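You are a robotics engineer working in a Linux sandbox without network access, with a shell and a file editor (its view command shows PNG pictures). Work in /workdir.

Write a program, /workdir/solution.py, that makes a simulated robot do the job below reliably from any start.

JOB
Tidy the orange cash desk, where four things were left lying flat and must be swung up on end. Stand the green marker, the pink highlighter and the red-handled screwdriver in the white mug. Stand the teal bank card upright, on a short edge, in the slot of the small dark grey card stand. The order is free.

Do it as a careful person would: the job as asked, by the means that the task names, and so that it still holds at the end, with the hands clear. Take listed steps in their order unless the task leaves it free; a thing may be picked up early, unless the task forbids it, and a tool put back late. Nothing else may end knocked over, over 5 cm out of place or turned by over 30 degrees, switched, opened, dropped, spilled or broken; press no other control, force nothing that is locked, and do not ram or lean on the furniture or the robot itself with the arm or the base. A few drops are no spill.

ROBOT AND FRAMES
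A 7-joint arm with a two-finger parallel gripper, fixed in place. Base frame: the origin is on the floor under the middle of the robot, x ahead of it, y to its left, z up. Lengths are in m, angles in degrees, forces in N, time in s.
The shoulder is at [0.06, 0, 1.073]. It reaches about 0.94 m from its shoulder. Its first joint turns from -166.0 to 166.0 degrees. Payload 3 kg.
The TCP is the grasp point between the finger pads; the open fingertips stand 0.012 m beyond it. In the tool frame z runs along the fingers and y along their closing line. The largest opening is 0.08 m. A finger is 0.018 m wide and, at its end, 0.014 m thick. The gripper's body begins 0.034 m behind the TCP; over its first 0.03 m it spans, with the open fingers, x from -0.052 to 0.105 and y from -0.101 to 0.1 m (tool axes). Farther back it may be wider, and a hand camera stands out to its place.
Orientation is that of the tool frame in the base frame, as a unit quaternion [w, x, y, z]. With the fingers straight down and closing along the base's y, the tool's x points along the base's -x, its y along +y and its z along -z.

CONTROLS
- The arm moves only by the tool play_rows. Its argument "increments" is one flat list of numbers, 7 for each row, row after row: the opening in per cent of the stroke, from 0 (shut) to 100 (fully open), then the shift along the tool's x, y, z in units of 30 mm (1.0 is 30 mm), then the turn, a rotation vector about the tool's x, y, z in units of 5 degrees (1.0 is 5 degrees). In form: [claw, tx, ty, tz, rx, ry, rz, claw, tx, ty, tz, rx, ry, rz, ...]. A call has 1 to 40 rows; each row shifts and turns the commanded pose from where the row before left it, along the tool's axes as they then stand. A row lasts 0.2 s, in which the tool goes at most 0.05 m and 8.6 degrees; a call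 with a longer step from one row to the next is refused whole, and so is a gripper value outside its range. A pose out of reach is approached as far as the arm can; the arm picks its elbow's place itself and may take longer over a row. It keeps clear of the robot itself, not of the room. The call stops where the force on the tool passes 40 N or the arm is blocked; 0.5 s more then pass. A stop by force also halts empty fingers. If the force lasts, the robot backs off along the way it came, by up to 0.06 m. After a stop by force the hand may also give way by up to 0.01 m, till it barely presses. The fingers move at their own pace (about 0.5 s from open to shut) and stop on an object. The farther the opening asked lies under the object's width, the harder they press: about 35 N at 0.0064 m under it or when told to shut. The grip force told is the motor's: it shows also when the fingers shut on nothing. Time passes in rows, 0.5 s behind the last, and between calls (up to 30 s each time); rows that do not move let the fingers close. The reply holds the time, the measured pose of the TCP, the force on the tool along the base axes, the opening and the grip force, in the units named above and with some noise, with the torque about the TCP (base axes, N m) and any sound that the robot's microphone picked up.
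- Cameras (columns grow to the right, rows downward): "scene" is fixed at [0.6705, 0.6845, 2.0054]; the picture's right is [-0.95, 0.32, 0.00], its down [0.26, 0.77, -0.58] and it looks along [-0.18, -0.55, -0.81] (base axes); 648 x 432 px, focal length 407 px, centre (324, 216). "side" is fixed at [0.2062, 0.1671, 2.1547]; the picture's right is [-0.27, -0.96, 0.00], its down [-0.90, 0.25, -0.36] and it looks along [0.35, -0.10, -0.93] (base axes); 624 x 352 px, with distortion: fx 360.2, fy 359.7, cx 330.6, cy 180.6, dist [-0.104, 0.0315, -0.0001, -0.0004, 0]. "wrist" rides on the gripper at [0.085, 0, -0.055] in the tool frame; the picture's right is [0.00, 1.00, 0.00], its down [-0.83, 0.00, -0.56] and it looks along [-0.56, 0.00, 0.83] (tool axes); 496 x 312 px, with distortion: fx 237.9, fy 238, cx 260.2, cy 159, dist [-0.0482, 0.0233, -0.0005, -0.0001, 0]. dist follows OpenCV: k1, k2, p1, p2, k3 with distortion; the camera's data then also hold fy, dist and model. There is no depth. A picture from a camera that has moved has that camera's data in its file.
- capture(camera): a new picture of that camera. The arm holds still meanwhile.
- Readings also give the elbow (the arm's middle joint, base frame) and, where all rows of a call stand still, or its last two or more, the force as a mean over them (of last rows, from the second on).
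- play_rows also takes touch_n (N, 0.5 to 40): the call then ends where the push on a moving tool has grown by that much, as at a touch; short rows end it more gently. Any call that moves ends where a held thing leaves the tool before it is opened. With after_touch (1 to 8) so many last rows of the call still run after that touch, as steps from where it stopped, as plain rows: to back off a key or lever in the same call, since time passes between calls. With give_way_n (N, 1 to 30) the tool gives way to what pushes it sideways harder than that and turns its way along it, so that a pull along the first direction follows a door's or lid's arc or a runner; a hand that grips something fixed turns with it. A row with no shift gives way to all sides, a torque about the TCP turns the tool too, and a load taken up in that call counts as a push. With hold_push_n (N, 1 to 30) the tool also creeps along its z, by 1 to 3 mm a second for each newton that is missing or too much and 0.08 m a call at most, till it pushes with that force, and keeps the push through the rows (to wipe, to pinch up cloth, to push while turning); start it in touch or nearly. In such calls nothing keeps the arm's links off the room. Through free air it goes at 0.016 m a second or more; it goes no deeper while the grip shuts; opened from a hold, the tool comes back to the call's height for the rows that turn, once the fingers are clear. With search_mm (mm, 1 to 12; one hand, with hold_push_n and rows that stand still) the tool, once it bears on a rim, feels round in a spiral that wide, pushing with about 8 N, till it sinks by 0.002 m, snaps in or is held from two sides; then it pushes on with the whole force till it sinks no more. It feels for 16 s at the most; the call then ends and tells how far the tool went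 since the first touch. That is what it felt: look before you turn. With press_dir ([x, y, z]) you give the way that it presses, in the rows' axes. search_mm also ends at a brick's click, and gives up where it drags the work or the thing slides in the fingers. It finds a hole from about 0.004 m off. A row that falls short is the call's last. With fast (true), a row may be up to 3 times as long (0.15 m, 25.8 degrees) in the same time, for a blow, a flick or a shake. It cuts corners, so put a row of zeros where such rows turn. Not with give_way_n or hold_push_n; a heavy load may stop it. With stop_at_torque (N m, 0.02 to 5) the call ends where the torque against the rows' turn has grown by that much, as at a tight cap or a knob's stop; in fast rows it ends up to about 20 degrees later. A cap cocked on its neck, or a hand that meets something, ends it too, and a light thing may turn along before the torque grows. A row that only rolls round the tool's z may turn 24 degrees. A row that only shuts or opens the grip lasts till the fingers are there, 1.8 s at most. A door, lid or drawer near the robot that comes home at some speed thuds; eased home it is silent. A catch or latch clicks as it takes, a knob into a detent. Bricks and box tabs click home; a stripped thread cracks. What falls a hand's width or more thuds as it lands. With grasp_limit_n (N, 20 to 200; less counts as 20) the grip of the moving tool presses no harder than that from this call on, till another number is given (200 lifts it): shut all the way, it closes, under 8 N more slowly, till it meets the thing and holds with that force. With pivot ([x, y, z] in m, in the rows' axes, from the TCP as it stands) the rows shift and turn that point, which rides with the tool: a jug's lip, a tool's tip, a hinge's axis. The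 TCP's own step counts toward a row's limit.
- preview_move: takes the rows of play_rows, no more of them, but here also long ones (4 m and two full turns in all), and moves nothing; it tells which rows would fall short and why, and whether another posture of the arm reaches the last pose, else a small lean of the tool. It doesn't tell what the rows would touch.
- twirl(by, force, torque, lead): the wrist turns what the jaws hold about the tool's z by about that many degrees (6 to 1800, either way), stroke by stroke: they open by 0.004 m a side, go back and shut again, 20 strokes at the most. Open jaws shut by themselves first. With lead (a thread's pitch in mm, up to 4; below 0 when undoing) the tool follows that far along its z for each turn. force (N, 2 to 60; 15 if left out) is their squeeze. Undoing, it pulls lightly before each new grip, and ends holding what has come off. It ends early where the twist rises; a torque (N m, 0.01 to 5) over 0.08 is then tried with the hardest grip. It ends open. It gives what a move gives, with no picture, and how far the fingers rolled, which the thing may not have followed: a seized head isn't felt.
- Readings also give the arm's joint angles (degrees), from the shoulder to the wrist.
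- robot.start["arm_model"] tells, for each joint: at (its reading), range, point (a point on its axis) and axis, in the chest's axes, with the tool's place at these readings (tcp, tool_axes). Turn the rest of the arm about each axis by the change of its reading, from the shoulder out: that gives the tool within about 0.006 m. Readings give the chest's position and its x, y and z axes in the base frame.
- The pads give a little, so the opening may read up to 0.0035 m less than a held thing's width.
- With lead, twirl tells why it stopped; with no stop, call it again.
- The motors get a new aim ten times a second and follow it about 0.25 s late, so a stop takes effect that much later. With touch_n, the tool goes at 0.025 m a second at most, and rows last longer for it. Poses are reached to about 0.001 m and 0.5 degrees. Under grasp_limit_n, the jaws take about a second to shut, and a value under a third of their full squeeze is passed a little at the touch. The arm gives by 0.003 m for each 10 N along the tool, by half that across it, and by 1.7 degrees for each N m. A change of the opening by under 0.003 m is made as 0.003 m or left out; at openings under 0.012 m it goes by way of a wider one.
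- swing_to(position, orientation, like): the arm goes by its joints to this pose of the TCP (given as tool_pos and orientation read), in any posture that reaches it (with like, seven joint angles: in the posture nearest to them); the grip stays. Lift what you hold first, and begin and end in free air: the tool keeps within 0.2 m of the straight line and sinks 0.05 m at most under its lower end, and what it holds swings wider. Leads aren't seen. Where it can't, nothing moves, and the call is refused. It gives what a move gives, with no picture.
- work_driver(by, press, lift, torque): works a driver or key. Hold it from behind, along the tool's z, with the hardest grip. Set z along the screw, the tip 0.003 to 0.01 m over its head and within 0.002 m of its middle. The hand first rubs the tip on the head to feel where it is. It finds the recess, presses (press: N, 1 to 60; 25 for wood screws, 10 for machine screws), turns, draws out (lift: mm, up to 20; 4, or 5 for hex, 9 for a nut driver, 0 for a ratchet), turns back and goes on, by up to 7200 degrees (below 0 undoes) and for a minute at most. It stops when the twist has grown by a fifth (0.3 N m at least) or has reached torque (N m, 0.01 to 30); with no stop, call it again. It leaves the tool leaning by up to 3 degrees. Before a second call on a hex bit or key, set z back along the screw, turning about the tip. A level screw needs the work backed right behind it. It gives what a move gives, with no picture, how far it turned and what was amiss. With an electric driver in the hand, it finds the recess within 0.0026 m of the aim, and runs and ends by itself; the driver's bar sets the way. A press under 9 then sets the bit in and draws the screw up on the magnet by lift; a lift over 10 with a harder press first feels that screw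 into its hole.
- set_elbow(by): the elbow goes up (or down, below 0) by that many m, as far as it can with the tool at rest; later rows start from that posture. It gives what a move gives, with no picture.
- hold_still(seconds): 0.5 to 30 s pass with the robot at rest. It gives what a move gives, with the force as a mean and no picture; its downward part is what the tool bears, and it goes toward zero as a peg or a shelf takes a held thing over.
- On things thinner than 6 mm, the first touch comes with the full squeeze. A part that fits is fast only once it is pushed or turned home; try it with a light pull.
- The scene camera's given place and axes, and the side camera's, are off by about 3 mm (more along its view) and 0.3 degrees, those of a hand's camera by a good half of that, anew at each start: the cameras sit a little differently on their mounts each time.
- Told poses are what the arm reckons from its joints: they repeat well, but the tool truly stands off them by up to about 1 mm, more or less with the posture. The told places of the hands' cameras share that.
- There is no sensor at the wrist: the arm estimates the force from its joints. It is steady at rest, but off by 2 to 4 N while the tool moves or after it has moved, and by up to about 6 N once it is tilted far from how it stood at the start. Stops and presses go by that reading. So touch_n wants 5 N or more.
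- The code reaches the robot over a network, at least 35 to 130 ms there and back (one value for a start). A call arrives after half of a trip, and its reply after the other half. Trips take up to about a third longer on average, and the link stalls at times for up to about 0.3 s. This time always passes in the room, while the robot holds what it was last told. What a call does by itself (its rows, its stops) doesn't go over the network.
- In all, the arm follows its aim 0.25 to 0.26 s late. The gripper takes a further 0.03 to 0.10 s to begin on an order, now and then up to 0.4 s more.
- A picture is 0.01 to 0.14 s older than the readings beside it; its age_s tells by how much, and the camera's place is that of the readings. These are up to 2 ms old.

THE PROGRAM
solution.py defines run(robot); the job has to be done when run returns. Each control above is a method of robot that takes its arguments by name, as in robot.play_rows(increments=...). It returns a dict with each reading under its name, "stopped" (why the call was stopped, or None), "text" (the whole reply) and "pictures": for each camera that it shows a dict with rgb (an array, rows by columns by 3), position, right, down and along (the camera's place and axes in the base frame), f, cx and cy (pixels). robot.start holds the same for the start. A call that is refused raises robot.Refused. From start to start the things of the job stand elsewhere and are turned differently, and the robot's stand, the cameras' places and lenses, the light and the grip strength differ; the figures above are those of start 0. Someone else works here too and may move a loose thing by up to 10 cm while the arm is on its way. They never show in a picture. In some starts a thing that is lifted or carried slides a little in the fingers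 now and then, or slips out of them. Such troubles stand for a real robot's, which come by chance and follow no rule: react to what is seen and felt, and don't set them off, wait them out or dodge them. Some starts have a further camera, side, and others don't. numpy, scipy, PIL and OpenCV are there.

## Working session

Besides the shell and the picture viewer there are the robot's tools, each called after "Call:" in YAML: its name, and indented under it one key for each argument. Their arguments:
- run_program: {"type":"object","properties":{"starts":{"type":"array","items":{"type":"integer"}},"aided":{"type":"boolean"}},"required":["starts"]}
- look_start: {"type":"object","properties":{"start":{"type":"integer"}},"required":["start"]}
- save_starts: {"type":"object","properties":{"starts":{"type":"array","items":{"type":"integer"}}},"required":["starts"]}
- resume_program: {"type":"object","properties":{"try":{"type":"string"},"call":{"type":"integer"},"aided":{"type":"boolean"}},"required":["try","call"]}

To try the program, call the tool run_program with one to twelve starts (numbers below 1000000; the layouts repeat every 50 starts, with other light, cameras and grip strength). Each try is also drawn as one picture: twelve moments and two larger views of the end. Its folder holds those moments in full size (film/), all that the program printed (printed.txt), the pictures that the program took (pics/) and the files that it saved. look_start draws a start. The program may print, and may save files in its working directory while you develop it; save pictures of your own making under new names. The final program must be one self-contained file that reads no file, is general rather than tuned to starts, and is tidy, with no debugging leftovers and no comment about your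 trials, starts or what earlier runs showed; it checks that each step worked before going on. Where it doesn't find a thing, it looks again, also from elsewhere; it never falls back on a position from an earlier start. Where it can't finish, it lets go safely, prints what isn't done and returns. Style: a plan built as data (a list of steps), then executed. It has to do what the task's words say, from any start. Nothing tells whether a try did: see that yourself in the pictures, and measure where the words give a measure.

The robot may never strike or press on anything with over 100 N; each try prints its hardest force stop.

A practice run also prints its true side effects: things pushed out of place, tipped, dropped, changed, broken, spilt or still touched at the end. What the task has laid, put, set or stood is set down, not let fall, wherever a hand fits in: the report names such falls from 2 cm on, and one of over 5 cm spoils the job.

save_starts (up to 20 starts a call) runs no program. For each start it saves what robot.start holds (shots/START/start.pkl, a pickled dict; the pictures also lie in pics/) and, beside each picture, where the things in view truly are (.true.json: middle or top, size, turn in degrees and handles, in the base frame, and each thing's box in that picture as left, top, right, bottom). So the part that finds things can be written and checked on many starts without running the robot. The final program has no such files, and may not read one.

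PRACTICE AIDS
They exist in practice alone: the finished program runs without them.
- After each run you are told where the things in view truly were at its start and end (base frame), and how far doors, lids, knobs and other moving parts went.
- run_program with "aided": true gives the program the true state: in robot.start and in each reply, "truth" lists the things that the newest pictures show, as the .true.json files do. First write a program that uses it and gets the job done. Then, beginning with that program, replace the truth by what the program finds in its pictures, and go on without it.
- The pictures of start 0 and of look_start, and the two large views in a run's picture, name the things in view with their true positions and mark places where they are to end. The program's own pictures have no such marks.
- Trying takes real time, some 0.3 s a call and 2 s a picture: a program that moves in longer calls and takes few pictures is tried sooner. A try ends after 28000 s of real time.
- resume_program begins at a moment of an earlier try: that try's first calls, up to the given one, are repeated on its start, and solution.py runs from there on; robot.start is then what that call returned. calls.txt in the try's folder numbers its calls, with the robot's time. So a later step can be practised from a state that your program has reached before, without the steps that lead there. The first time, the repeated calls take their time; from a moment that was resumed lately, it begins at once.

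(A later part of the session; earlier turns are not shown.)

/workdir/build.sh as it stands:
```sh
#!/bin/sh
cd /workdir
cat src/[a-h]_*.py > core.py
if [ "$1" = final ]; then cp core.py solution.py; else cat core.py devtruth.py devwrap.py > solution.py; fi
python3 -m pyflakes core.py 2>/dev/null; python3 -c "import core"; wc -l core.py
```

```bash
cd /workdir && cat src/a_*.py src/b_*.py
```

```text
"""Stands two pens and a screwdriver in the mug, and the bank card in the slot of its stand."""
from collections import Counter
from typing import Callable, NamedTuple

import cv2
import numpy as np
from scipy.sparse import csr_matrix
from scipy.sparse.csgraph import dijkstra
from scipy.spatial import cKDTree
from scipy.spatial.transform import Rotation

X, Y, UP = np.eye(3)
RANDOM = np.random.default_rng(0)


class Setback(Exception):
    """A step did not work out; it may be tried again after a fresh look."""


# ---------------------------------------------------------------- geometry

def norm(v):
    return np.linalg.norm(v, axis=-1)


def unit(v):
    v = np.asarray(v, float)
    return v / np.maximum(norm(v), 1e-12)[..., None]


def flat(v):
    return np.asarray(v, float) * [1, 1, 0]


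def heading(angle):
    angle = np.asarray(angle, float)
    return np.stack([np.cos(angle), np.sin(angle), 0 * angle], -1)


def bearing(v):
    return np.arctan2(v[..., 1], v[..., 0])


def wrap(angle, period=2 * np.pi):
    return (angle + period / 2) % period - period / 2


def turn(axis, angle):
    """Rotation matrices about one unit axis, by an angle or an array of angles in radians."""
    cross = np.cross(np.eye(3), axis)
    angle = np.asarray(angle, float)[..., None, None]
    return np.eye(3) + np.sin(angle) * cross + (1 - np.cos(angle)) * (cross @ cross)


def axes_from(z, x):
    """Right-handed axes, as columns, with this z and with x as near to the given one as can be."""
    z = unit(z)
    y = unit(np.cross(z, x))
    return np.stack([np.cross(y, z), y, np.broadcast_to(z, y.shape)], -1)


def grid(*values):
    return np.stack(np.meshgrid(*values, indexing="ij"), -1).reshape(-1, len(values)).astype(float)


class Pose(NamedTuple):
    """A place and axes, or a batch of them."""
    p: np.ndarray
    R: np.ndarray

    def moved(self, shift):
        return Pose(self.p + shift, self.R)

    def turned(self, directions):
        return np.atleast_2d(directions) @ np.swapaxes(self.R, -1, -2)

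    def place(self, points):
        return self.p[..., None, :] + self.turned(points)

    def local(self, points):
        return (points - self.p) @ self.R

    def then(self, inner):
        """The pose that is `inner` as seen from this one."""
        return Pose(self.p + (self.R @ inner.p[..., None])[..., 0], self.R @ inner.R)

    def inverse(self):
        back = np.swapaxes(self.R, -1, -2)
        return Pose(-(back @ self.p[..., None])[..., 0], back)

    def ahead(self, distance):
        return self.moved(distance * self.R[..., 2])

    def pick(self, index):
        return Pose(self.p[index], self.R[index])

    def angle_to(self, other):
        return Rotation.from_matrix(self.R.T @ other.R).magnitude()

    def towards(self, other, share):
        spin = Rotation.from_matrix(self.R.T @ other.R).as_rotvec()
        return Pose(self.p + share * (other.p - self.p), self.R @ Rotation.from_rotvec(share * spin).as_matrix())


class Block(NamedTuple):
    """A box with rounded edges; with no width and height it is a rod."""
    pose: Pose
    half: tuple
    radius: float = 0.0

    def distance(self, points):
        beyond = np.abs(self.pose.local(points)) - self.half
        return norm(np.maximum(beyond, 0)) + np.minimum(beyond.max(-1), 0) - self.radius


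class Drum(NamedTuple):
    """An upright cylinder that reaches down from the middle of its top."""
    top: np.ndarray
    radius: float

    def distance(self, points):
        aside = norm(points[..., :2] - self.top[:2]) - self.radius
        above = points[..., 2] - self.top[2]
        return np.hypot(np.maximum(aside, 0), np.maximum(above, 0)) + np.minimum(np.maximum(aside, above), 0)


def rod(a, b, radius):
    a, b = np.asarray(a, float), np.asarray(b, float)
    across = np.eye(3)[np.argmin(np.abs(b - a))]
    return Block(Pose((a + b) / 2, axes_from(b - a, across)), (0, 0, norm(b - a) / 2), radius)


def gap(solids, points, radii=0.0):
    """The least distance from each set of balls to any of the solids."""
    least = np.ones(points.shape[:-2])
    for solid in solids:
        least = np.minimum(least, (solid.distance(points) - radii).min(-1))
    return least


# ---------------------------------------------------------------- the robot's shape and reach

STROKE = 0.08
FINGERTIP = 0.012
FINGER_HALF_WIDTH = 0.009
CAMERA_AT = np.array([0.085, 0.0, -0.055])
CAMERA_TILT = np.radians(34.1)
MAST = [rod((-0.155, 0.168, 0.7), (-0.135, 0.172, 1.55), 0.03), rod((-0.11, 0.12, 1.58), (-0.11, 0.23, 1.58), 0.07)]


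def hand_points(opening):
    """Points on the outline of the fingers, the gripper's body and its camera, in the tool frame."""
    side = opening / 2
    outer = ((0.012, 0.0), (0.012, 0.007), (0.012, 0.014), (0.003, 0.0), (-0.007, 0.0), (0.0, 0.015),
             (-0.011, 0.019), (-0.022, 0.024), (-0.022, 0.008), (-0.032, 0.027))
    fingers = [(x, sign * (side + y), z) for z, y in outer for x in (-0.009, 0.009) for sign in (-1, 1)]
    return np.vstack([
        fingers,
        grid((-0.013, 0.013), np.linspace(-0.09, 0.09, 13), [-0.035]),
        grid((-0.021, 0.021), np.linspace(-0.1, 0.1, 13), [-0.041]),
        grid((-0.027, 0, 0.027), (-0.102, 0.102), [-0.056]),
        grid((-0.032, 0.032), np.linspace(-0.102, 0.102, 9), (-0.075, -0.125)),
        grid([-0.052], (-0.016, 0, 0.016), (-0.044, -0.078)),
        grid([-0.037], (-0.016, 0, 0.016), [-0.044]),
        CAMERA_AT + grid((-0.015, 0.015), (-0.018, 0, 0.018), (-0.02, 0.013)) @ turn(Y, -CAMERA_TILT).T,
    ])


class Kinematics:
    """Forward and inverse kinematics for batches of postures, in radians."""

    def __init__(self, start):
        model, chest = start["arm_model"], np.array(start["chest position"])
        self.zero = np.radians(model["at"])
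        self.low, self.high = np.radians(model["range"]).T + np.radians([[3], [-3]])
        self.points = np.vstack([model["point"], model["tcp"]]) + chest
        self.axes = unit(model["axis"])
        self.tool = Rotation.from_matrix(np.array(model["tool_axes"]).T).as_matrix()
        self.shoulder = self.points[0]
        # The elbow stays bent the usual way, and the hand camera stays off the forearm.
        self.low[3] = np.radians(30)
        self.high[5] = np.radians(140)

    def forward(self, q):
        """The tool's pose, and a point and an axis for each joint."""
        q = np.atleast_2d(q)
        p, R = np.tile(self.shoulder, (len(q), 1)), np.tile(np.eye(3), (len(q), 1, 1))
        points, axes = [], []
        for i, axis in enumerate(self.axes):
            points.append(p)
            axes.append(R @ axis)
            R = R @ turn(axis, q[:, i] - self.zero[i])
            p = p + R @ (self.points[i + 1] - self.points[i])
        return Pose(p, R @ self.tool), np.stack(points, 1), np.stack(axes, 1)

    def inverse(self, goal, q, rounds=30):
        """Postures near q that give the goal poses, and which of them do."""
        q = np.array(np.atleast_2d(q))
        places, turns = np.broadcast_to(goal.p, (len(q), 3)), np.broadcast_to(goal.R, (len(q), 3, 3))
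        reached, busy = np.zeros(len(q), bool), np.arange(len(q))
        for _ in range(rounds):
            if not len(busy):
                break
            tool, points, axes = self.forward(q[busy])
            spin = Rotation.from_matrix(turns[busy] @ tool.R.transpose(0, 2, 1)).as_rotvec()
            error = np.hstack([places[busy] - tool.p, 0.3 * spin])
            slopes = np.concatenate([np.cross(axes, tool.p[:, None] - points), 0.3 * axes], 2)
            normal = slopes.transpose(0, 2, 1) @ slopes + 1e-4 * np.eye(6)
            step = (slopes @ np.linalg.solve(normal, error[..., None]))[..., 0]
            step *= 0.5 / np.maximum(np.abs(step).max(1, keepdims=True), 0.5)
            q[busy] = np.clip(q[busy] + step, self.low, self.high)
            reached[busy] = norm(error) < 4e-4
            busy = busy[~reached[busy]]
        return q, reached

    def seeds(self, places):
        """Rough elbow-up postures, one for each place, with the wrist turned at random."""
        usual = np.radians([0, 10, 0, 90, 0, 50, -45])
        spread = np.radians([35, 20, 35, 25, 100, 40, 150])
        q = usual + spread * RANDOM.uniform(-1, 1, (len(places), 7))
        q[:, 0] += bearing(places - self.shoulder)
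        return np.clip(q, self.low, self.high)

    def strain(self, q):
        """A cost that grows near the joints' limits and with the elbow swung far aside."""
        slack = np.minimum(q - self.low, self.high - q)
        return (np.maximum(0, 1 - slack / 0.35) ** 2).sum(-1) + 0.2 * q[..., 2] ** 2 + 0.05 * q[..., 4] ** 2

    @staticmethod
    def link_balls(points, axes):
        """Balls that cover the links, from the upper arm to the flange; the last seven are the wrist."""
        layout = ((2, 2, -0.17, 0.07), (2, 2, -0.08, 0.07), (3, 3, -0.055, 0.065), (3, 3, 0.055, 0.065),
                  (4, 4, -0.31, 0.07), (4, 4, -0.23, 0.07), (4, 4, -0.15, 0.07), (4, 4, -0.08, 0.06),
                  (5, 5, 0.0, 0.055), (5, 5, -0.075, 0.055), (5, 5, 0.075, 0.055),
                  (6, 6, -0.135, 0.05), (6, 6, -0.1, 0.05), (6, 6, -0.06, 0.048), (6, 6, -0.02, 0.048))
        centres = np.stack([points[:, at] + shift * axes[:, axis] for at, axis, shift, _ in layout], 1)
        return centres, np.array([ball[3] for ball in layout])

    def link_gap(self, q, solids):
        """How far the links keep from the solids, and the wrist and hand from the robot's own stand."""
        tool, points, axes = self.forward(q)
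        centres, radii = self.link_balls(points, axes)
        own = MAST + [rod(self.shoulder - 0.35 * UP, self.shoulder, 0.125)]
        return np.minimum.reduce([gap(solids + MAST, centres, radii), gap(own, centres[:, -7:], radii[-7:]),
                                  gap(own, tool.place(hand_points(STROKE)[::3]))])
```

```bash
cd /workdir && cat src/f_*.py src/d_*.py
```

```text
# ---------------------------------------------------------------- planning for the pens and the screwdriver

EASY_REACH = 0.56


def stick_opening(stick):
    return 2 * stick.radius + 0.012


def lying_grasps(stick, pose, head, tilt, inset, roll):
    """Tool poses on a lying stick, `inset` from its head, tilted back over it and rolled about it."""
    down = -head[:, None] * unit(flat(pose.R[:, 2]))
    up = unit(UP + np.tan(roll)[:, None] * np.cross(down, UP))
    side, lean = np.where(tilt < 0, -1, 1)[:, None], np.abs(tilt)[:, None]
    centred = Pose(pose.p - (stick.length / 2 - inset[:, None]) * down,
                   axes_from(np.sin(lean) * down - np.cos(lean) * up, side * down))
    lowest = centred.place(hand_points(stick_opening(stick))[:40])[..., 2].min(1, keepdims=True)
    return centred.moved((pose.p[2] - stick.radius + 0.0012 - lowest) * up)


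def grasp_options(arm, scene, stick, grasps, tries):
    """The ways to come down on the grasps from above, with their costs."""
    points = grasps.place(hand_points(stick_opening(stick)))
    room = np.minimum(gap(scene.solids(but=[stick]), points[:, 40:]) - 0.003,
                      gap(scene.solids(but=[stick, DESK, CARD]), points[:, :40]))
    found = arm.options([grasps.moved(0.06 * UP), grasps], room > 0.001, tries)
    cost = found.cost + 0.3 * travel(found.first, arm.q) + 150 * np.maximum(0, 0.009 - room[found.index])
    return found._replace(cost=cost)


def mug_seats(arm, scene, stick, holds):
    """Chains of tool poses, one for each hold, that stand a stick in the mug leaning on the rim, and their costs."""
    count, centre, grips = len(holds.p), flat(scene[MUG].p), holds.inverse()
    fellows = [solid for other in STICKS if other in scene.standing for solid in other.solids(scene[other])]
    radial = bearing(centre - arm.model.shoulder)
    outward = heading(RANDOM.uniform(-np.pi, np.pi, count))
    slant = 0.026 * RANDOM.random((count, 1)) ** 2
    offset = (0.019 if stick is SCREWDRIVER else 0.015) - slant
    axis = unit((MUG_BORE - stick.radius - 0.0005 - offset) * outward + MUG_DEPTH * UP)
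    pointing = heading(radial + 1.7 * RANDOM.uniform(-1, 1, count) * RANDOM.random(count))
    axes = axes_from(np.sign(grips.p[:, 2:]) * axis, pointing) @ axes_from(UP, grips.R[..., 2]).transpose(0, 2, 1)
    seats = Pose(centre + offset * outward + MUG_FLOOR * UP + stick.length / 2 * axis, axes).then(grips)
    entry = seats.moved((MUG_DEPTH + 0.018) * UP + (slant - 0.005) * outward)
    above = entry.moved((0.06 if fellows else 0.02) * UP - 1.2 * slant * heading(radial))
    clear = seats.ahead(-0.04).moved(0.03 * UP)

    points, solids = hand_points(stick_opening(stick)), scene.solids(but=[stick])
    room = np.minimum.reduce([gap(solids, seats.place(points[40:])), gap(fellows, seats.place(points[:40])),
                              gap(solids, seats.place(points[:40])) + 0.015, gap(solids, clear.place(points))])
    centres, radius = stick.balls()
    track = np.linspace(entry.then(holds).place(centres), seats.then(holds).place(centres), 3)
    spacing = gap(fellows, track, radius).min(0)
    # The first ones lean away from the robot, which leaves the near side for the hand with the next.
    tidy = np.abs(outward @ heading(radial) - 0.5) * (len(fellows) < len(STICKS) - 1)
    cost = 60 * np.maximum(0, 0.025 - room) + 150 * np.maximum(0, 0.004 - spacing) + tidy + 25 * slant[:, 0]
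    if stick is SCREWDRIVER:
        # On its point it rolls easily along the rim, unless it leans toward the hand that lets it go.
        cost += 2.5 * (1 + (unit(flat(seats.R[..., 2])) * outward).sum(1))
    return [above, entry, seats, clear], np.where((room > 0.006) & (spacing > -0.008), cost, np.inf)


def plan_end_pick(arm, scene, stick):
    """A grasp near one end from which the stick can be stood in the mug, and the posture above it; or nothing."""
    deepest = stick.length - MUG_DEPTH - 0.021
    kinds = grid(stick.heads, np.radians([-30, -20, -10, -1, 1, 10, 20, 30, 38, 45]),
                 np.unique(np.minimum([0.014, 0.02, 0.026], deepest)), [0])
    grasps = lying_grasps(stick, scene[stick], *kinds.T)
    picks = grasp_options(arm, scene, stick, grasps, 12)
    if not len(picks.index):
        return None
    kind = RANDOM.choice(np.unique(picks.index), 3000)
    chain, seat_cost = mug_seats(arm, scene, stick, grasps.inverse().then(scene[stick]).pick(kind))
    seat_cost -= 20 * np.minimum(kinds[kind, 2], 0.02)
    places = arm.options(chain, np.isfinite(seat_cost))
    total = picks.cost[:, None] + places.cost + seat_cost[places.index] + travel(picks.first[:, None], places.first)
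    total[picks.index[:, None] != kind[places.index]] = np.inf
    if not np.isfinite(total).any():
        return None
    best = total.min(1).argmin()
    return grasps.pick(picks.index[best]), picks.first[best]


def plan_any_pick(arm, scene, stick, pose):
    """A grasp anywhere on the body of a stick that lies in this pose, and the posture above it; or nothing."""
    kinds = grid((-1, 1), np.radians([-30, -15, -1, 1, 15, 30, 45]), np.arange(0.012, stick.length, 0.012),
                 np.radians([-6, 0, 6]))
    along = kinds[:, 0] * (stick.length / 2 - kinds[:, 2])
    kinds = kinds[(along > stick.body[0] + 0.01) & (along < stick.body[1] - 0.01)]
    grasps = lying_grasps(stick, pose, *kinds.T)
    picks = grasp_options(arm, scene, stick, grasps, 4)
    if not len(picks.index):
        return None
    best = np.argmin(picks.cost + 5 * norm(grasps.p[picks.index] - pose.p) + 6 * np.abs(kinds[picks.index, 3]))
    return grasps.pick(picks.index[best]), picks.first[best]


def push_point(stick, end):
    """Where along it a stick is pushed sideways: in the middle of its body, or near one end."""
    return end * (stick.length / 2 - 0.025) if end else stick.body.mean()


def pushed(stick, pose, end, shifts):
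    """Roughly where a lying stick goes in a push. Pushed near one end, it swings about the other."""
    touch = pose.ahead(push_point(stick, end)).p + shifts
    axis = unit(pose.R[:, 2] + end * shifts / (stick.length - 0.025))
    return stick.resting(touch - push_point(stick, end) * axis, bearing(axis))


def pushing_chain(scene, stick, way, stroke, end):
    """Chains of tool poses in which the shut fingers push a lying stick lengthways or sideways, and their costs."""
    pose, across, count = scene[stick], np.cross(UP, way), 1000
    wide = RANDOM.uniform((-0.95, -0.95, -0.8), (0.3, 0.95, 0.8), (count, 3))
    forward, aside, skew = wide.T[..., None]
    yaw = bearing(way) + skew[:, 0] + np.pi / 2 * RANDOM.integers(4, size=count)
    axes = axes_from(forward * way + aside * across - UP, heading(yaw))
    points = Pose(np.zeros((count, 3)), axes).place(hand_points(0)[:40])
    lowest = points[..., 2].min(1, keepdims=True)
    front = np.where(points[..., 2] < lowest + 0.016, points @ way, -1)
    lead = front.max(1, keepdims=True)
    prong = np.average(points @ across, 1, np.exp((front - lead) / 0.002))[:, None]
    off_centre = RANDOM.uniform(-1, 1, (count, 1))
    if abs(way @ pose.R[:, 2]) > 0.5:
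        touch = pose.p - stick.length / 2 * way + 0.005 * off_centre * across
    else:
        touch = pose.ahead(push_point(stick, end)).p - stick.radius * way + 0.015 * off_centre * across
    start = Pose(touch - (lead + 0.004) * way - prong * across + (0.003 - stick.radius - lowest) * UP, axes)
    stop = start.moved((stroke + 0.004) * way)
    track = np.linspace(start.place(hand_points(0)), stop.place(hand_points(0)), 2 + int(stroke / 0.02))
    room = np.minimum(gap(scene.solids(but=[stick]), track[:, :, 40:]) - 0.004,
                      gap(scene.solids(but=[stick, DESK, CARD]), track[:, :, :40])).min(0)
    cost = 2 * norm(wide) ** 2 + 0.5 * off_centre[:, 0] ** 2 + 150 * np.maximum(0, 0.01 - room)
    return [start.moved(0.04 * UP), start, stop], np.where(room > 0.002, cost, np.inf)


def plan_push(arm, scene, stick):
    """A push that brings a stick within grasp, or nearer to that: the tool's first and last pose, and the posture."""
    def ease(place):
        return min(0.12, gap(others, place[None])) - abs(norm(flat(place - arm.model.shoulder)) - EASY_REACH)

    pose, others = scene[stick], scene.solids(but=[stick, DESK, CARD])
    next_best, most_ease = None, ease(pose.p) + 0.01
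    strokes = (0.03, 0.05, 0.08, 0.11, 0.15, 0.2)
    for stroke, quarter, end in (*grid(strokes, range(4), [0]), *grid(strokes[1:3], (1, 3), (-1, 1))):
        way = heading(bearing(pose.R[:, 2]) + quarter * np.pi / 2)
        track = pushed(stick, pose, end, np.outer([*np.linspace(0, stroke + 0.005, 8), stroke - 0.007], way))
        space, after = gap(others, track.place(stick.balls()[0]), stick.radius), track.pick(-1)
        if space.min() < min(space[0], 0.004) - 0.003 or scene.inland(after.p) < 0.05:
            continue
        chain, cost = pushing_chain(scene, stick, way, stroke, end)
        found = arm.options(chain, np.isfinite(cost), 2)
        if len(found.index):
            best = np.argmin(found.cost + cost[found.index] + travel(found.first, arm.q))
            push = chain[1].pick(found.index[best]), chain[2].pick(found.index[best]), found.first[best]
            if plan_any_pick(arm, scene, stick, after):
                return push
            if ease(after.p) > most_ease:
                next_best, most_ease = push, ease(after.p)
    if not next_best:
        raise Setback(f"found no way to get at the {stick.name}")
    return next_best


def plan_laying(arm, scene):
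    """A tool pose that lays the held stick where it is easy to take, and the posture above it."""
    stick, count, aside = arm.load, 1200, DESK_WIDTH / 2 - 0.1
    spots = scene[DESK].place(RANDOM.uniform((0.08, -aside, 0), (0.45, aside, 0), (count, 3)))
    lying = stick.resting(spots, RANDOM.uniform(-np.pi, np.pi, count))
    upward = arm.hold.R.T @ np.cross(arm.hold.R[:, 2], Y) * -np.sign(arm.hold.R[0, 2])
    lying = Pose(lying.p, axes_from(lying.R[..., 2], UP) @ axes_from(UP, upward).T)
    tools, others = lying.then(arm.hold.inverse()), scene.solids(but=[DESK])
    space = gap(others, lying.place(stick.balls()[0]))
    outward = flat(spots - arm.model.shoulder)
    cost = (20 * np.maximum(0, 0.12 - space) + 4 * np.abs(norm(outward) - EASY_REACH)
            + stick.heads[0] * (lying.R[..., 2] * unit(outward)).sum(1))
    usable = (space > 0.03) & (gap(others, tools.place(hand_points(stick_opening(stick)))) > 0.015)
    chain = [tools.moved(0.06 * UP), tools]
    best, posture = arm.choose(chain, np.where(usable, cost, np.inf), 2, f"lay the {stick.name} down")
    return tools.pick(best), posture


# ---------------------------------------------------------------- moving the arm

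class Options(NamedTuple):
    """Ways to go through a chain of poses: the candidate each belongs to, its first and last posture, its cost."""
    index: np.ndarray
    first: np.ndarray
    last: np.ndarray
    cost: np.ndarray


def travel(a, b):
    """The cost of going from one posture to another."""
    return ((a - b) ** 2 * (0.3, 0.2, 0.3, 0.1, 0.12, 0.1, 0.06)).sum(-1)


class Arm:
    """Moves the robot. `hold` is the load's pose in the tool frame; `haven` is a free pose straight back from here."""

    def __init__(self, robot, scene):
        self.robot, self.scene, self.model = robot, scene, Kinematics(robot.start)
        self.opening = STROKE
        self.load = self.hold = None
        self.read(robot.start)
        self.haven = self.tool

    def read(self, reply, aim=None):
        """Takes in the readings. Rows go on from the pose that was aimed at, or else from the measured one."""
        self.tool = Pose(np.array(reply["tool_pos"]), Rotation.from_quat(np.roll(reply["orientation"], -1)).as_matrix())
        self.q = np.radians(reply["joint angles"])
        self.width, self.stopped = reply["gripper_width"], reply.get("stopped")
        if "left the tool" in (self.stopped or "") or (self.load in STICKS and self.width < 0.003):
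            self.load = None
        arrived = (aim is not None and not self.stopped
                   and norm(self.tool.p - aim.p) < 0.004 and self.tool.angle_to(aim) < 0.04)
        self.aim = aim if arrived else self.tool
        return arrived

    def follow(self, path, pace=0.02, **guards):
        """Goes along (pose, opening) pairs, by `pace` metres a row at most, and tells whether it arrived."""
        rows, here = [], self.aim
        for goal, self.opening in path:
            start = here
            count = int(np.ceil(max(norm(goal.p - start.p) / pace, start.angle_to(goal) / min(0.13, 15 * pace), 1e-9)))
            for share in np.arange(1, count + 1) / count:
                there = start.towards(goal, share)
                step = here.inverse().then(there)
                spin = Rotation.from_matrix(step.R).as_rotvec(degrees=True)
                rows.append([100 * self.opening / STROKE, *step.p / 0.03, *spin / 5])
                here = there
        for first in range(0, len(rows), 40):
            reply = self.robot.play_rows(increments=np.ravel(rows[first:first + 40]).tolist(), **guards)
            if reply["stopped"]:
                break
        return self.read(reply, here)

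    def move(self, *poses, pace=0.02, **guards):
        if not self.follow([(pose, self.opening) for pose in poses], pace, **guards):
            raise Setback(f"the hand did not get where it should ({self.stopped or 'it fell short'})")

    def feel(self, goal, slack=0.004):
        """Goes slowly till it touches; tells whether it came within `slack`. An early touch has to be felt twice."""
        last_touch = None
        while True:
            self.follow([(goal, self.opening)], 0.003, touch_n=5.5)
            near = norm(self.tool.p - goal.p) < slack
            if near or not self.stopped or (last_touch is not None and last_touch - norm(self.tool.p - goal.p) < 0.003):
                return near
            last_touch = norm(self.tool.p - goal.p)

    def back_out(self, *via):
        """Goes to the haven, which it need not meet exactly."""
        if norm(self.tool.p - self.haven.p) > 0.003:
            self.follow([(pose, self.opening) for pose in (*via, self.haven)], 0.008)
        if norm(self.tool.p - self.haven.p) > 0.02:
            raise Setback(f"the hand could not back out ({self.stopped or 'it fell short'})")

    def grip(self, opening):
        self.follow([(self.aim, opening)])

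    def settle(self, pose, point):
        """Brings a point of the tool exactly to its place in the pose, and gives the shift of the aim that took."""
        shift = np.zeros(3)
        for _ in range(4):
            self.move(pose.moved(shift + 0.003 * UP), pose.moved(shift), pace=0.003)
            miss = flat(pose.place(point) - self.tool.place(point))[0]
            if norm(miss) < 0.0005:
                break
            shift += 0.8 * miss
        return shift + 0.2 * miss

    def drag(self, press, stop, push):
        """Bears on the desk with a light push from one pose to the other, and lifts off again."""
        self.follow([(self.aim, self.opening)] * 4, hold_push_n=push)
        self.aim = press
        self.follow([(pose, self.opening) for pose in (press, press, stop)], 0.003, hold_push_n=push)
        self.aim = self.tool
        self.follow([(self.tool.moved(0.012 * UP), self.opening)], 0.004)
        self.aim = self.tool
        self.haven = self.tool.moved(0.05 * UP)
        self.follow([(self.haven, self.opening)], 0.01)

    def take(self, thing, hold):
        self.load, self.hold = thing, hold
        del self.scene[thing]

    def release(self, opening):
        self.scene[self.load], self.load = self.tool.then(self.hold), None
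        self.grip(opening)

    def hand_room(self, tools):
        """How far the hand and its load keep from everything at these poses."""
        solids = self.scene.solids()
        least = gap(solids, tools.place(hand_points(self.opening)))
        if self.load:
            centres, radius = self.load.balls()
            least = np.minimum(least, gap(solids + MAST, tools.then(self.hold).place(centres), radius))
        return least

    def clearance(self, q):
        return np.minimum(self.model.link_gap(q, self.scene.solids()), self.hand_room(self.model.forward(q)[0]))

    def options(self, chain, usable, tries=1):
        """Postures for the usable candidates of a chain of batched poses, which the tool passes in straight moves."""
        index = np.repeat(np.flatnonzero(usable), tries)
        q = self.model.seeds(chain[0].p[index])
        q[RANDOM.random(len(q)) < 0.2] = self.q
        solids, first, cost = self.scene.solids(), None, np.zeros(len(q))
        for poses in chain:
            after, ok = self.model.inverse(poses.pick(index), q)
            room = self.model.link_gap(after, solids)
            ok &= room > 0.012
            if first is None:
                first = after
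            else:
                ok &= np.abs(after - q).max(1, initial=0) < 0.7
            cost = np.maximum(cost, self.model.strain(after) + 30 * np.maximum(0, 0.04 - room))
            index, q, first, cost = index[ok], after[ok], first[ok], cost[ok]
        return Options(index, first, q, cost)

    def choose(self, chain, cost, tries=1, purpose="get there"):
        """The cheapest candidate that the arm can go through, and the posture in which it begins."""
        found = self.options(chain, np.isfinite(cost), tries)
        if not len(found.index):
            raise Setback(f"found no way to {purpose}")
        best = np.argmin(found.cost + cost[found.index] + travel(found.first, self.q))
        return found.index[best], found.first[best]

    def arches(self, straight):
        """Bends of a route's three inner knots that keep the tool over the line between its ends, at many heights."""
        tools = self.model.forward(straight)[0]
        lifts, knots = grid(np.arange(0, 0.15, 0.015), (1, 2, 3)).T
        knots = knots.astype(int)
        places = np.linspace(tools.p[0], tools.p[-1], 5)[knots] + np.outer(lifts, UP)
        return (self.model.inverse(Pose(places, tools.R[knots]), straight[knots])[0] - straight[knots]).reshape(-1, 21)

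    def route(self, goal):
        """Postures that lead to the goal through free air, with any load kept low and well over the desk."""
        shares = np.linspace(0, 1, 5)[:, None]
        straight = self.q + shares * (goal - self.q)
        count = 4 * int(2 + np.abs(goal - self.q).max() * 1.5) + 1
        blend = np.maximum(0, 1 - 4 * np.abs(np.linspace(0, 1, count)[:, None] - shares.T))
        berth, ends = 0.035 if self.load is CARD else 0.05, self.clearance(np.array([self.q, goal]))
        places = self.model.forward(np.array([self.q, goal]))[0].p

        def bent(bends):
            return np.clip(straight + np.pad(bends.reshape(-1, 3, 7), ((0, 0), (1, 1), (0, 0))),
                           np.minimum(self.model.low, straight), np.maximum(self.model.high, straight))

        def judge(bends):
            q = (blend @ bent(bends)).reshape(-1, 7)
            tools = self.model.forward(q)[0]
            track = tools.p.reshape(-1, count, 3)
            wanted = np.minimum(berth, (ends + 0.2 * norm(track[:, :, None] - places)).min(2))
            lack = (wanted - self.clearance(q).reshape(-1, count)).max(1)
            cost = 150 * np.maximum(0, lack) + norm(np.diff(track, axis=1)).sum(1) + 0.03 * (bends ** 2).sum(1)
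            if self.load:
                carried = tools.then(self.hold).p.reshape(-1, count, 3)
                cost += (6 * np.maximum(0, 0.16 - self.scene.inland(carried)) + 2 * carried[..., 2]).mean(1)
            return cost, lack

        trials = np.vstack([np.zeros((1, 21)), *(self.arches(straight) if self.load else ())])
        for attempt, spread in enumerate((0.3, 0.2, 0.1, 0.5, 0.3, 0.2, 0.1, 0.5, 0.3, 0.1, 0.1)):
            costs, lacks = judge(trials)
            best, lack = trials[[costs.argmin()]], lacks[costs.argmin()]
            if lack < 0.008 and (attempt >= 3 or not self.load):
                break
            bends = RANDOM.normal(size=(30, 1, 7)) * [[0.75], [1], [0.75]] + 0.3 * RANDOM.normal(size=(30, 3, 7))
            bends = spread * RANDOM.random((30, 1)) * bends.reshape(30, 21)
            trials = np.vstack([best, 0.8 * best, 0.6 * best, best + bends])
        if lack > 0.02:
            raise Setback("found no free way for the arm")
        knots = bent(best)[0]
        return knots[1:] if best.any() else knots[-1:]

    def swing(self, goal):
        """Goes by the joints to a posture."""
        knots = [self.q, *self.route(goal)]
        for start, stop in zip(knots, knots[1:]):
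            (self.carry if self.load else self.stroke)(start, stop)

    def glide(self, poses):
        """Takes the tool slowly through free poses, with the elbow left to itself, and tells whether it arrived."""
        load = self.load
        arrived = self.follow([(pose, self.opening) for pose in poses])
        self.haven = self.aim
        if self.load is not load or "force" in (self.stopped or ""):
            raise Setback(f"the move was cut short ({self.stopped or 'the fingers are empty'})")
        return arrived

    def trace(self, start, stop):
        """Glides along the tool's track in a swing from one posture to the next."""
        steps = 2 + int(np.abs(stop - start).max() / 0.3)
        tools = self.model.forward(np.linspace(start, stop, steps + 1)[1:])[0]
        return self.glide([tools.pick(i) for i in range(steps)])

    def carry(self, start, stop):
        """Takes the load slowly from one posture to the next, and brings the elbow back in line as it strays."""
        knots = np.linspace(start, stop, 2 + int(np.abs(stop - start).max() / 0.45))
        for here, there in zip(knots, knots[1:]):
            if not self.trace(here, there) or np.abs(self.q - there).max() > 0.08:
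                self.stroke(self.q, there)

    def stroke(self, start, stop):
        """Swings from one posture to the next; a swing that is wide, or is refused, is made in two halves."""
        # With the upper arm upright two joints share one axis, so that a swing has no definite end posture.
        if abs(stop[1]) < 0.1 and self.trace(start, stop):
            return
        aim, span = self.model.forward(stop)[0].pick(0), np.degrees(np.abs(stop - start).max())
        if span < 55:
            try:
                reply = self.robot.swing_to(position=aim.p.tolist(), like=np.degrees(stop).tolist(),
                                            orientation=np.roll(Rotation.from_matrix(aim.R).as_quat(), 1).tolist())
            except self.robot.Refused:
                if span < 5:
                    raise
            else:
                arrived = self.read(reply, aim)
                self.haven = self.aim
                if not arrived:
                    raise Setback(f"the arm did not finish its swing ({self.stopped or 'it fell short'})")
                return
        self.stroke(start, (start + stop) / 2)
        self.stroke((start + stop) / 2, stop)
```

```bash
cd /workdir && cat src/h_*.py
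```

```text
# ---------------------------------------------------------------- the steps

class Job:
    """Each step checks its own outcome and raises a Setback where that is not as it should be."""

    def __init__(self, robot):
        self.scene = Scene()
        self.arm = Arm(robot, self.scene)
        self.eyes = Eyes(robot, self.arm, self.scene)

    def survey(self, desk):
        self.eyes.calibrate()
        self.eyes.survey()
        if TERMINAL not in self.scene or SIGN not in self.scene:
            raise Setback(f"cannot make out all that is on the {desk.name}")

    def locate(self, thing):
        """Notes what was moved meanwhile, then measures where the thing is to go and where it lies."""
        self.eyes.moved_things()
        if thing is CARD:
            self.eyes.find(STAND)
            if CARD not in self.scene:
                self.eyes.look_at_slot()
        else:
            self.eyes.look_into_mug()
            if thing not in self.scene.standing:
                self.eyes.find(thing)

    def grasp(self, stick, grasp, posture):
        arm = self.arm
        arm.grip(stick_opening(stick))
        self.come_down(stick, grasp, posture)
        arm.grip(0)
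        if abs(arm.width - 2 * stick.radius + 0.001) > 0.0045:
            arm.grip(stick_opening(stick))
            raise Setback(f"the fingers missed the {stick.name}")
        arm.take(stick, grasp.inverse().then(self.scene[stick]))
        arm.back_out()
        self.need_load(stick)

    def come_down(self, thing, goal, posture):
        """Brings the hand down to a lying thing, making sure on the way that nothing was moved."""
        arm = self.arm
        arm.swing(posture)
        self.need_all_in_place()
        if thing is CARD and self.scene.propped(thing):
            arm.feel(goal)
            if norm(arm.tool.p - goal.p) < 0.03:
                return
        elif arm.feel(goal.moved(0.025 * UP)):
            self.eyes.confirm(thing)
            if arm.feel(goal):
                return
        raise Setback(f"something is in the way above the {thing.name}")

    def need_all_in_place(self):
        for thing in self.eyes.moved_things():
            raise Setback(f"the {thing.name} was moved")

    def need_load(self, thing):
        if self.arm.load is not thing:
            raise Setback(f"the {thing.name} slipped out of the fingers")

    def push(self, stick):
        arm = self.arm
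        start, stop, posture = plan_push(arm, self.scene, stick)
        arm.grip(0)
        arm.swing(posture)
        self.need_all_in_place()
        if arm.feel(start):
            arm.feel(stop)
        arm.haven = arm.tool.moved(0.06 * UP + 0.004 * unit(start.p - stop.p))
        arm.back_out()

    def pick_up(self, stick):
        """Takes the stick by one end. Where it lies too awkwardly for that, it is first brought to a better place."""
        for _ in range(4):
            pick = plan_end_pick(self.arm, self.scene, stick)
            if pick:
                return self.grasp(stick, *pick)
            pick = plan_any_pick(self.arm, self.scene, stick, self.scene[stick])
            if pick:
                self.grasp(stick, *pick)
                self.set_down()
            else:
                self.push(stick)
            self.eyes.find(stick)
        raise Setback(f"found no way to take the {stick.name} to the mug")

    def set_down(self):
        """Sets what the hand holds down on a free part of the desk."""
        arm = self.arm
        spot, posture = (plan_squaring if arm.load is CARD else plan_laying)(arm, self.scene)
        arm.swing(posture)
        arm.feel(spot)
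        if arm.load:
            arm.release(0.03)
        arm.back_out()

    def stand_in_mug(self, stick):
        arm, scene = self.arm, self.scene
        self.need_all_in_place()
        for _ in range(3):
            chain, cost = mug_seats(arm, scene, stick, arm.hold.pick(None).pick([0] * 3000))
            best, posture = arm.choose(chain, cost, 1, f"stand the {stick.name} in the mug")
            arm.swing(posture)
            self.need_load(stick)
            if not self.eyes.stick_has_slid():
                break
        _, entry, seat, clear = (poses.pick(best) for poses in chain)
        for goal, slack in ((entry, 0.006), (seat.moved(-0.014 * UP), 0.031)):
            self.need_load(stick)
            arm.feel(goal, 2 / 3 * slack)
            self.need_all_in_place()
            if norm(arm.tool.p - goal.p) > slack:
                raise Setback(f"the {stick.name} met something on its way into the mug")
        # Rested against the rim and let go little by little, it does not topple and skid.
        arm.feel(arm.aim.moved(flat(seat.p - arm.tool.p)))
        self.need_load(stick)
        arm.release(arm.width + 0.0035)
        scene.standing.add(stick)
        arm.grip(arm.width + 0.0035)
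        arm.grip(stick_opening(stick))
        arm.haven = clear
        arm.back_out(arm.aim.ahead(-0.025))

    def check_mug(self, stick):
        self.eyes.look_into_mug()
        if stick not in self.scene.standing:
            raise Setback(f"the {stick.name} does not stand in the mug")

    def slide_over_edge(self, card):
        """Slides the card under the fingertips until one end sticks out over the desk's edge."""
        arm, scene, tried = self.arm, self.scene, []
        arm.grip(DRAG_OPENING)
        view = self.eyes.find(card)
        for _ in range(3):
            place, skew = scoop_site(arm, scene, tried)
            tried.append(place)
            goal = self.unmet_goal(view, place, skew)
            for push in DRAG_PUSHES:
                if not goal:
                    break
                press, stop, posture = plan_drag(arm, scene, goal)
                self.come_down(card, press.moved(0.002 * UP), posture)
                arm.drag(press, stop, push)
                view = self.eyes.find(card)
                goal = self.unmet_goal(view, place, skew)
            if not goal:
                return
        raise Setback("the card does not follow the fingers")

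    def unmet_goal(self, view, place, skew):
        """The pose in which the card should overhang this place of the edge, or nothing if it lies so already."""
        scene = self.scene
        self.eyes.measure_edge(view, scene.edges().pick(place))
        edge = scene.edges().pick(place)
        goal = overhanging(edge, skew)
        scene[CARD] = lying_cards(scene[CARD].p, bearing(goal.R[:, 2]) - turn_to(scene[CARD], goal))
        inward, along, _ = (scene[CARD].p - goal.p) @ edge.R
        return None if -0.004 < inward < 0.0025 and abs(along) < 0.008 and goal.angle_to(scene[CARD]) < 0.07 else goal

    def scoop_up(self, card):
        """Slips one finger under the card's free end, raises that end till it lies along the pads, and grips."""
        arm, scene = self.arm, self.scene
        lying = scene[card]
        _, pitch, side, posture = plan_scoop(arm, scene, lying.pick(None), np.zeros(1))
        _, under, _, taken = scoop_chain(lying, pitch, side)
        opening = scoop_opening(pitch)
        arm.grip(opening)
        arm.swing(posture)
        self.need_all_in_place()
        if not arm.feel(under, 0.005):
            raise Setback("the fingers met something at the desk's edge")
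        arm.haven = taken
        arm.move(*[scoop_pose(lying, pitch, side, raised, opening) for raised in np.linspace(0, pitch, 7)], pace=0.004)
        narrowing = [*np.arange(opening, 0.012, -0.004), 0.012, 0]
        arm.follow([(scoop_pose(lying, pitch, side, pitch, width), width) for width in narrowing], 0.003)
        arm.grip(0)
        arm.take(card, Pose((CARD_LENGTH / 2 - 0.003) * UP, np.eye(3)))
        arm.move(taken, pace=0.01)
        views = self.eyes.fixed_views()
        held = fit(card, views, arm.tool.then(arm.hold).ahead(-0.005), (0.003, 0.003, 0.006), shifted)
        left = fit(card, views, lying, (0.003, 0.003, 0.05))
        if left.score > card.sure and evidence(card, views, left.pose) > evidence(card, views, held.pose) + 0.2:
            arm.load, scene[card] = None, left.pose
            arm.grip(opening)
            raise Setback("the card stayed on the desk")

    def square_up(self, card):
        """Carries the card low to near the stand, lets it settle on its edge there, grips it anew and measures it."""
        arm = self.arm
        spot, posture = plan_squaring(arm, self.scene)
        way, first_posture = plan_low_carry(arm, self.scene, spot, posture)
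        arm.swing(first_posture)
        self.need_all_in_place()
        if not arm.glide(way):
            arm.swing(posture)
        arm.feel(spot, 0.02)
        self.need_load(card)
        if norm(arm.tool.p - spot.p) > CARD_LENGTH + FINGERTIP - CARD_HOLD:
            raise Setback("the card did not come down on the desk")
        arm.grip(0.012)
        arm.feel(spot)
        arm.grip(0)
        arm.move(spot.moved(0.015 * UP), pace=0.005)
        arm.hold = self.eyes.measure_hold()
        if not arm.hold or arm.width < 0.0005:
            arm.load = None
            arm.feel(spot)
            arm.grip(0.03)
            raise Setback("the card is not in the fingers")
        arm.back_out()

    def stand_in_slot(self, card):
        arm, scene = self.arm, self.scene
        way = corner_first(self.find_slot(), arm.hold)
        arm.haven = way[-1].ahead(-0.035)
        arm.back_out(arm.aim.moved(0.015 * UP))
        if not arm.feel(way[0]):
            raise Setback("the card met something above the slot")
        slip = arm.settle(way[0], CARD_HOLD * UP + CARD_WIDTH / 2 * X)
        for pose in (*way[1:], way[-1].ahead(0.024)):
            if not arm.feel(pose.moved(slip), 0.005):
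                break
        self.need_load(card)
        if arm.tool.ahead(CARD_HOLD).p[2] > SLOT_FLOOR + 0.014:
            raise Setback("the card did not go down the slot")
        arm.release(0.03)
        scene.standing.add(card)
        arm.haven = arm.aim.ahead(-0.07)
        arm.back_out()

    def find_slot(self):
        """Brings the card just beside the slot and measures that: z is down, x along it as the tool's."""
        arm, scene = self.arm, self.scene
        for _ in range(3):
            yaw = bearing(arm.tool.R[:, 0])
            yaw += wrap(bearing(scene[STAND].R[:, 0]) - yaw, np.pi)
            beside = upright_tool(scene[STAND].p + (STAND_HEIGHT + 0.008) * UP + 0.008 * heading(yaw + np.pi / 2), yaw)
            chain = [pose.pick(None) for pose in (beside.moved(0.015 * UP), beside.moved(-0.04 * UP))]
            arm.swing(arm.choose(chain, np.zeros(1), 30, "reach the stand")[1])
            arm.feel(beside)
            self.need_load(CARD)
            expected, sighting = scene[STAND], search_slot(self.eyes.view(), scene[STAND])
            if sighting.score > SLOT.sure:
                scene[STAND] = sighting.pose
                yaw += wrap(bearing(sighting.pose.R[:, 0]) - yaw, np.pi)
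                if norm(sighting.pose.p - expected.p) < 0.004:
                    return Pose(sighting.pose.p + STAND_HEIGHT * UP, axes_from(-UP, heading(yaw)))
            arm.back_out()
            if sighting.score <= SLOT.sure:
                self.eyes.find(STAND)
        raise Setback("cannot see the slot")

    def check_slot(self, card):
        self.eyes.look_at_slot()
        if card not in self.scene.standing:
            raise Setback("the card does not stand in the slot")

    def check_all(self, _):
        """A last look into the mug, which leaves the hand clear of everything."""
        self.eyes.moved_things()
        self.eyes.look_into_mug()

    def recover(self, let_go):
        """Backs out to free air. A load is then set down, or with a stick in hand the mug is measured anew."""
        self.arm.back_out()
        if self.arm.load and let_go:
            self.set_down()
        elif self.arm.load in STICKS:
            self.eyes.look_into_mug()


# ---------------------------------------------------------------- the plan

MOST_SETBACKS = 7


class Step(NamedTuple):
    action: Callable
    thing: Thing
    loaded: bool = False
    check: bool = False


def make_plan(things):
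    plan = []
    for thing in things:
        if thing is CARD:
            plan += [Step(Job.locate, CARD), Step(Job.slide_over_edge, CARD), Step(Job.scoop_up, CARD),
                     Step(Job.square_up, CARD, loaded=True), Step(Job.stand_in_slot, CARD, loaded=True),
                     Step(Job.check_slot, CARD, check=True)]
        else:
            plan += [Step(Job.locate, thing), Step(Job.pick_up, thing), Step(Job.stand_in_mug, thing, loaded=True),
                     Step(Job.check_mug, thing, check=True)]
    return plan + [Step(Job.check_all, MUG)]


def execute(plan, job, troubles):
    """Runs the steps. After a setback a thing's steps start over, or go on from the carry while it is still held."""
    setbacks, at = Counter(), 0
    while at < len(plan):
        step = plan[at]
        at += 1
        if setbacks[step.thing] == MOST_SETBACKS or (step.thing in job.scene.standing and not step.check):
            continue
        try:
            if job.arm.load and not step.loaded:
                job.set_down()
            step.action(job, step.thing)
        except troubles as trouble:
            print(f"{step.thing.name}, {step.action.__name__}: {trouble}")
            setbacks[step.thing] += 1
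            try:
                regrasp = step.thing in STICKS and (setbacks[step.thing] % 3 == 0 or not step.loaded)
                job.recover(let_go=regrasp or setbacks[step.thing] == MOST_SETBACKS)
            except troubles as further:
                print(f"while backing out: {further}")
            held = job.arm.load is step.thing
            at = next(i for i, other in enumerate(plan) if other.thing is step.thing and other.loaded == held)


def run(robot):
    job, things = Job(robot), [*STICKS, CARD]
    plan = [Step(Job.survey, DESK)] + make_plan(things)
    for _ in range(2):
        execute(plan, job, (Setback, robot.Refused))
        left = [thing for thing in things if thing not in job.scene.standing]
        if not left:
            print("All four things stand where they should.")
            return
        plan = make_plan(left)
    print("Not done: " + ", ".join(thing.name for thing in left))
```

```bash
cd /workdir && cp -r src src_bak5 && ./build.sh final && awk 'length>120' solution.py; grep -n -i -E "truth|pickle|open\(|imwrite|\.save|debug|TODO" solution.py; tail -5 solution.py; grep -n "#" solution.py
```

```text
1903 core.py
        if not left:
            print("All four things stand where they should.")
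            return
        plan = make_plan(left)
    print("Not done: " + ", ".join(thing.name for thing in left))
20:# ---------------------------------------------------------------- geometry
141:# ---------------------------------------------------------------- the robot's shape and reach
180:        # The elbow stays bent the usual way, and the hand camera stays off the forearm.
248:# ---------------------------------------------------------------- the things: their sizes, shapes and looks
498:# A band runs along a stick: from, to, its radius, and whether it has the stick's colour.
543:# ---------------------------------------------------------------- moving the arm
767:        # With the upper arm upright two joints share one axis, so that a swing has no definite end posture.
788:# ---------------------------------------------------------------- finding things in pictures
979:    # In a single view, a stick that lies behind the mug can look like one that stands in it.
1157:        # The hand camera sees a stick that points away from it end on, which tells little.
1188:# ---------------------------------------------------------------- planning for the pens and the screwdriver
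1240:    # The first ones lean away from the robot, which leaves the near side for the hand with the next.
1244:        # On its point it rolls easily along the rim, unless it leans toward the hand that lets it go.
1368:# ---------------------------------------------------------------- planning for the card
1503:        # It is drawn off by the shortest way and by its far end, so as not to take along what it rests on.
1507:    # The hand always leans a little, so that the fingertips bear on one edge and not flat.
1570:# ---------------------------------------------------------------- the steps
1686:        # Rested against the rim and let go little by little, it does not topple and skid.
1844:# ---------------------------------------------------------------- the plan
```

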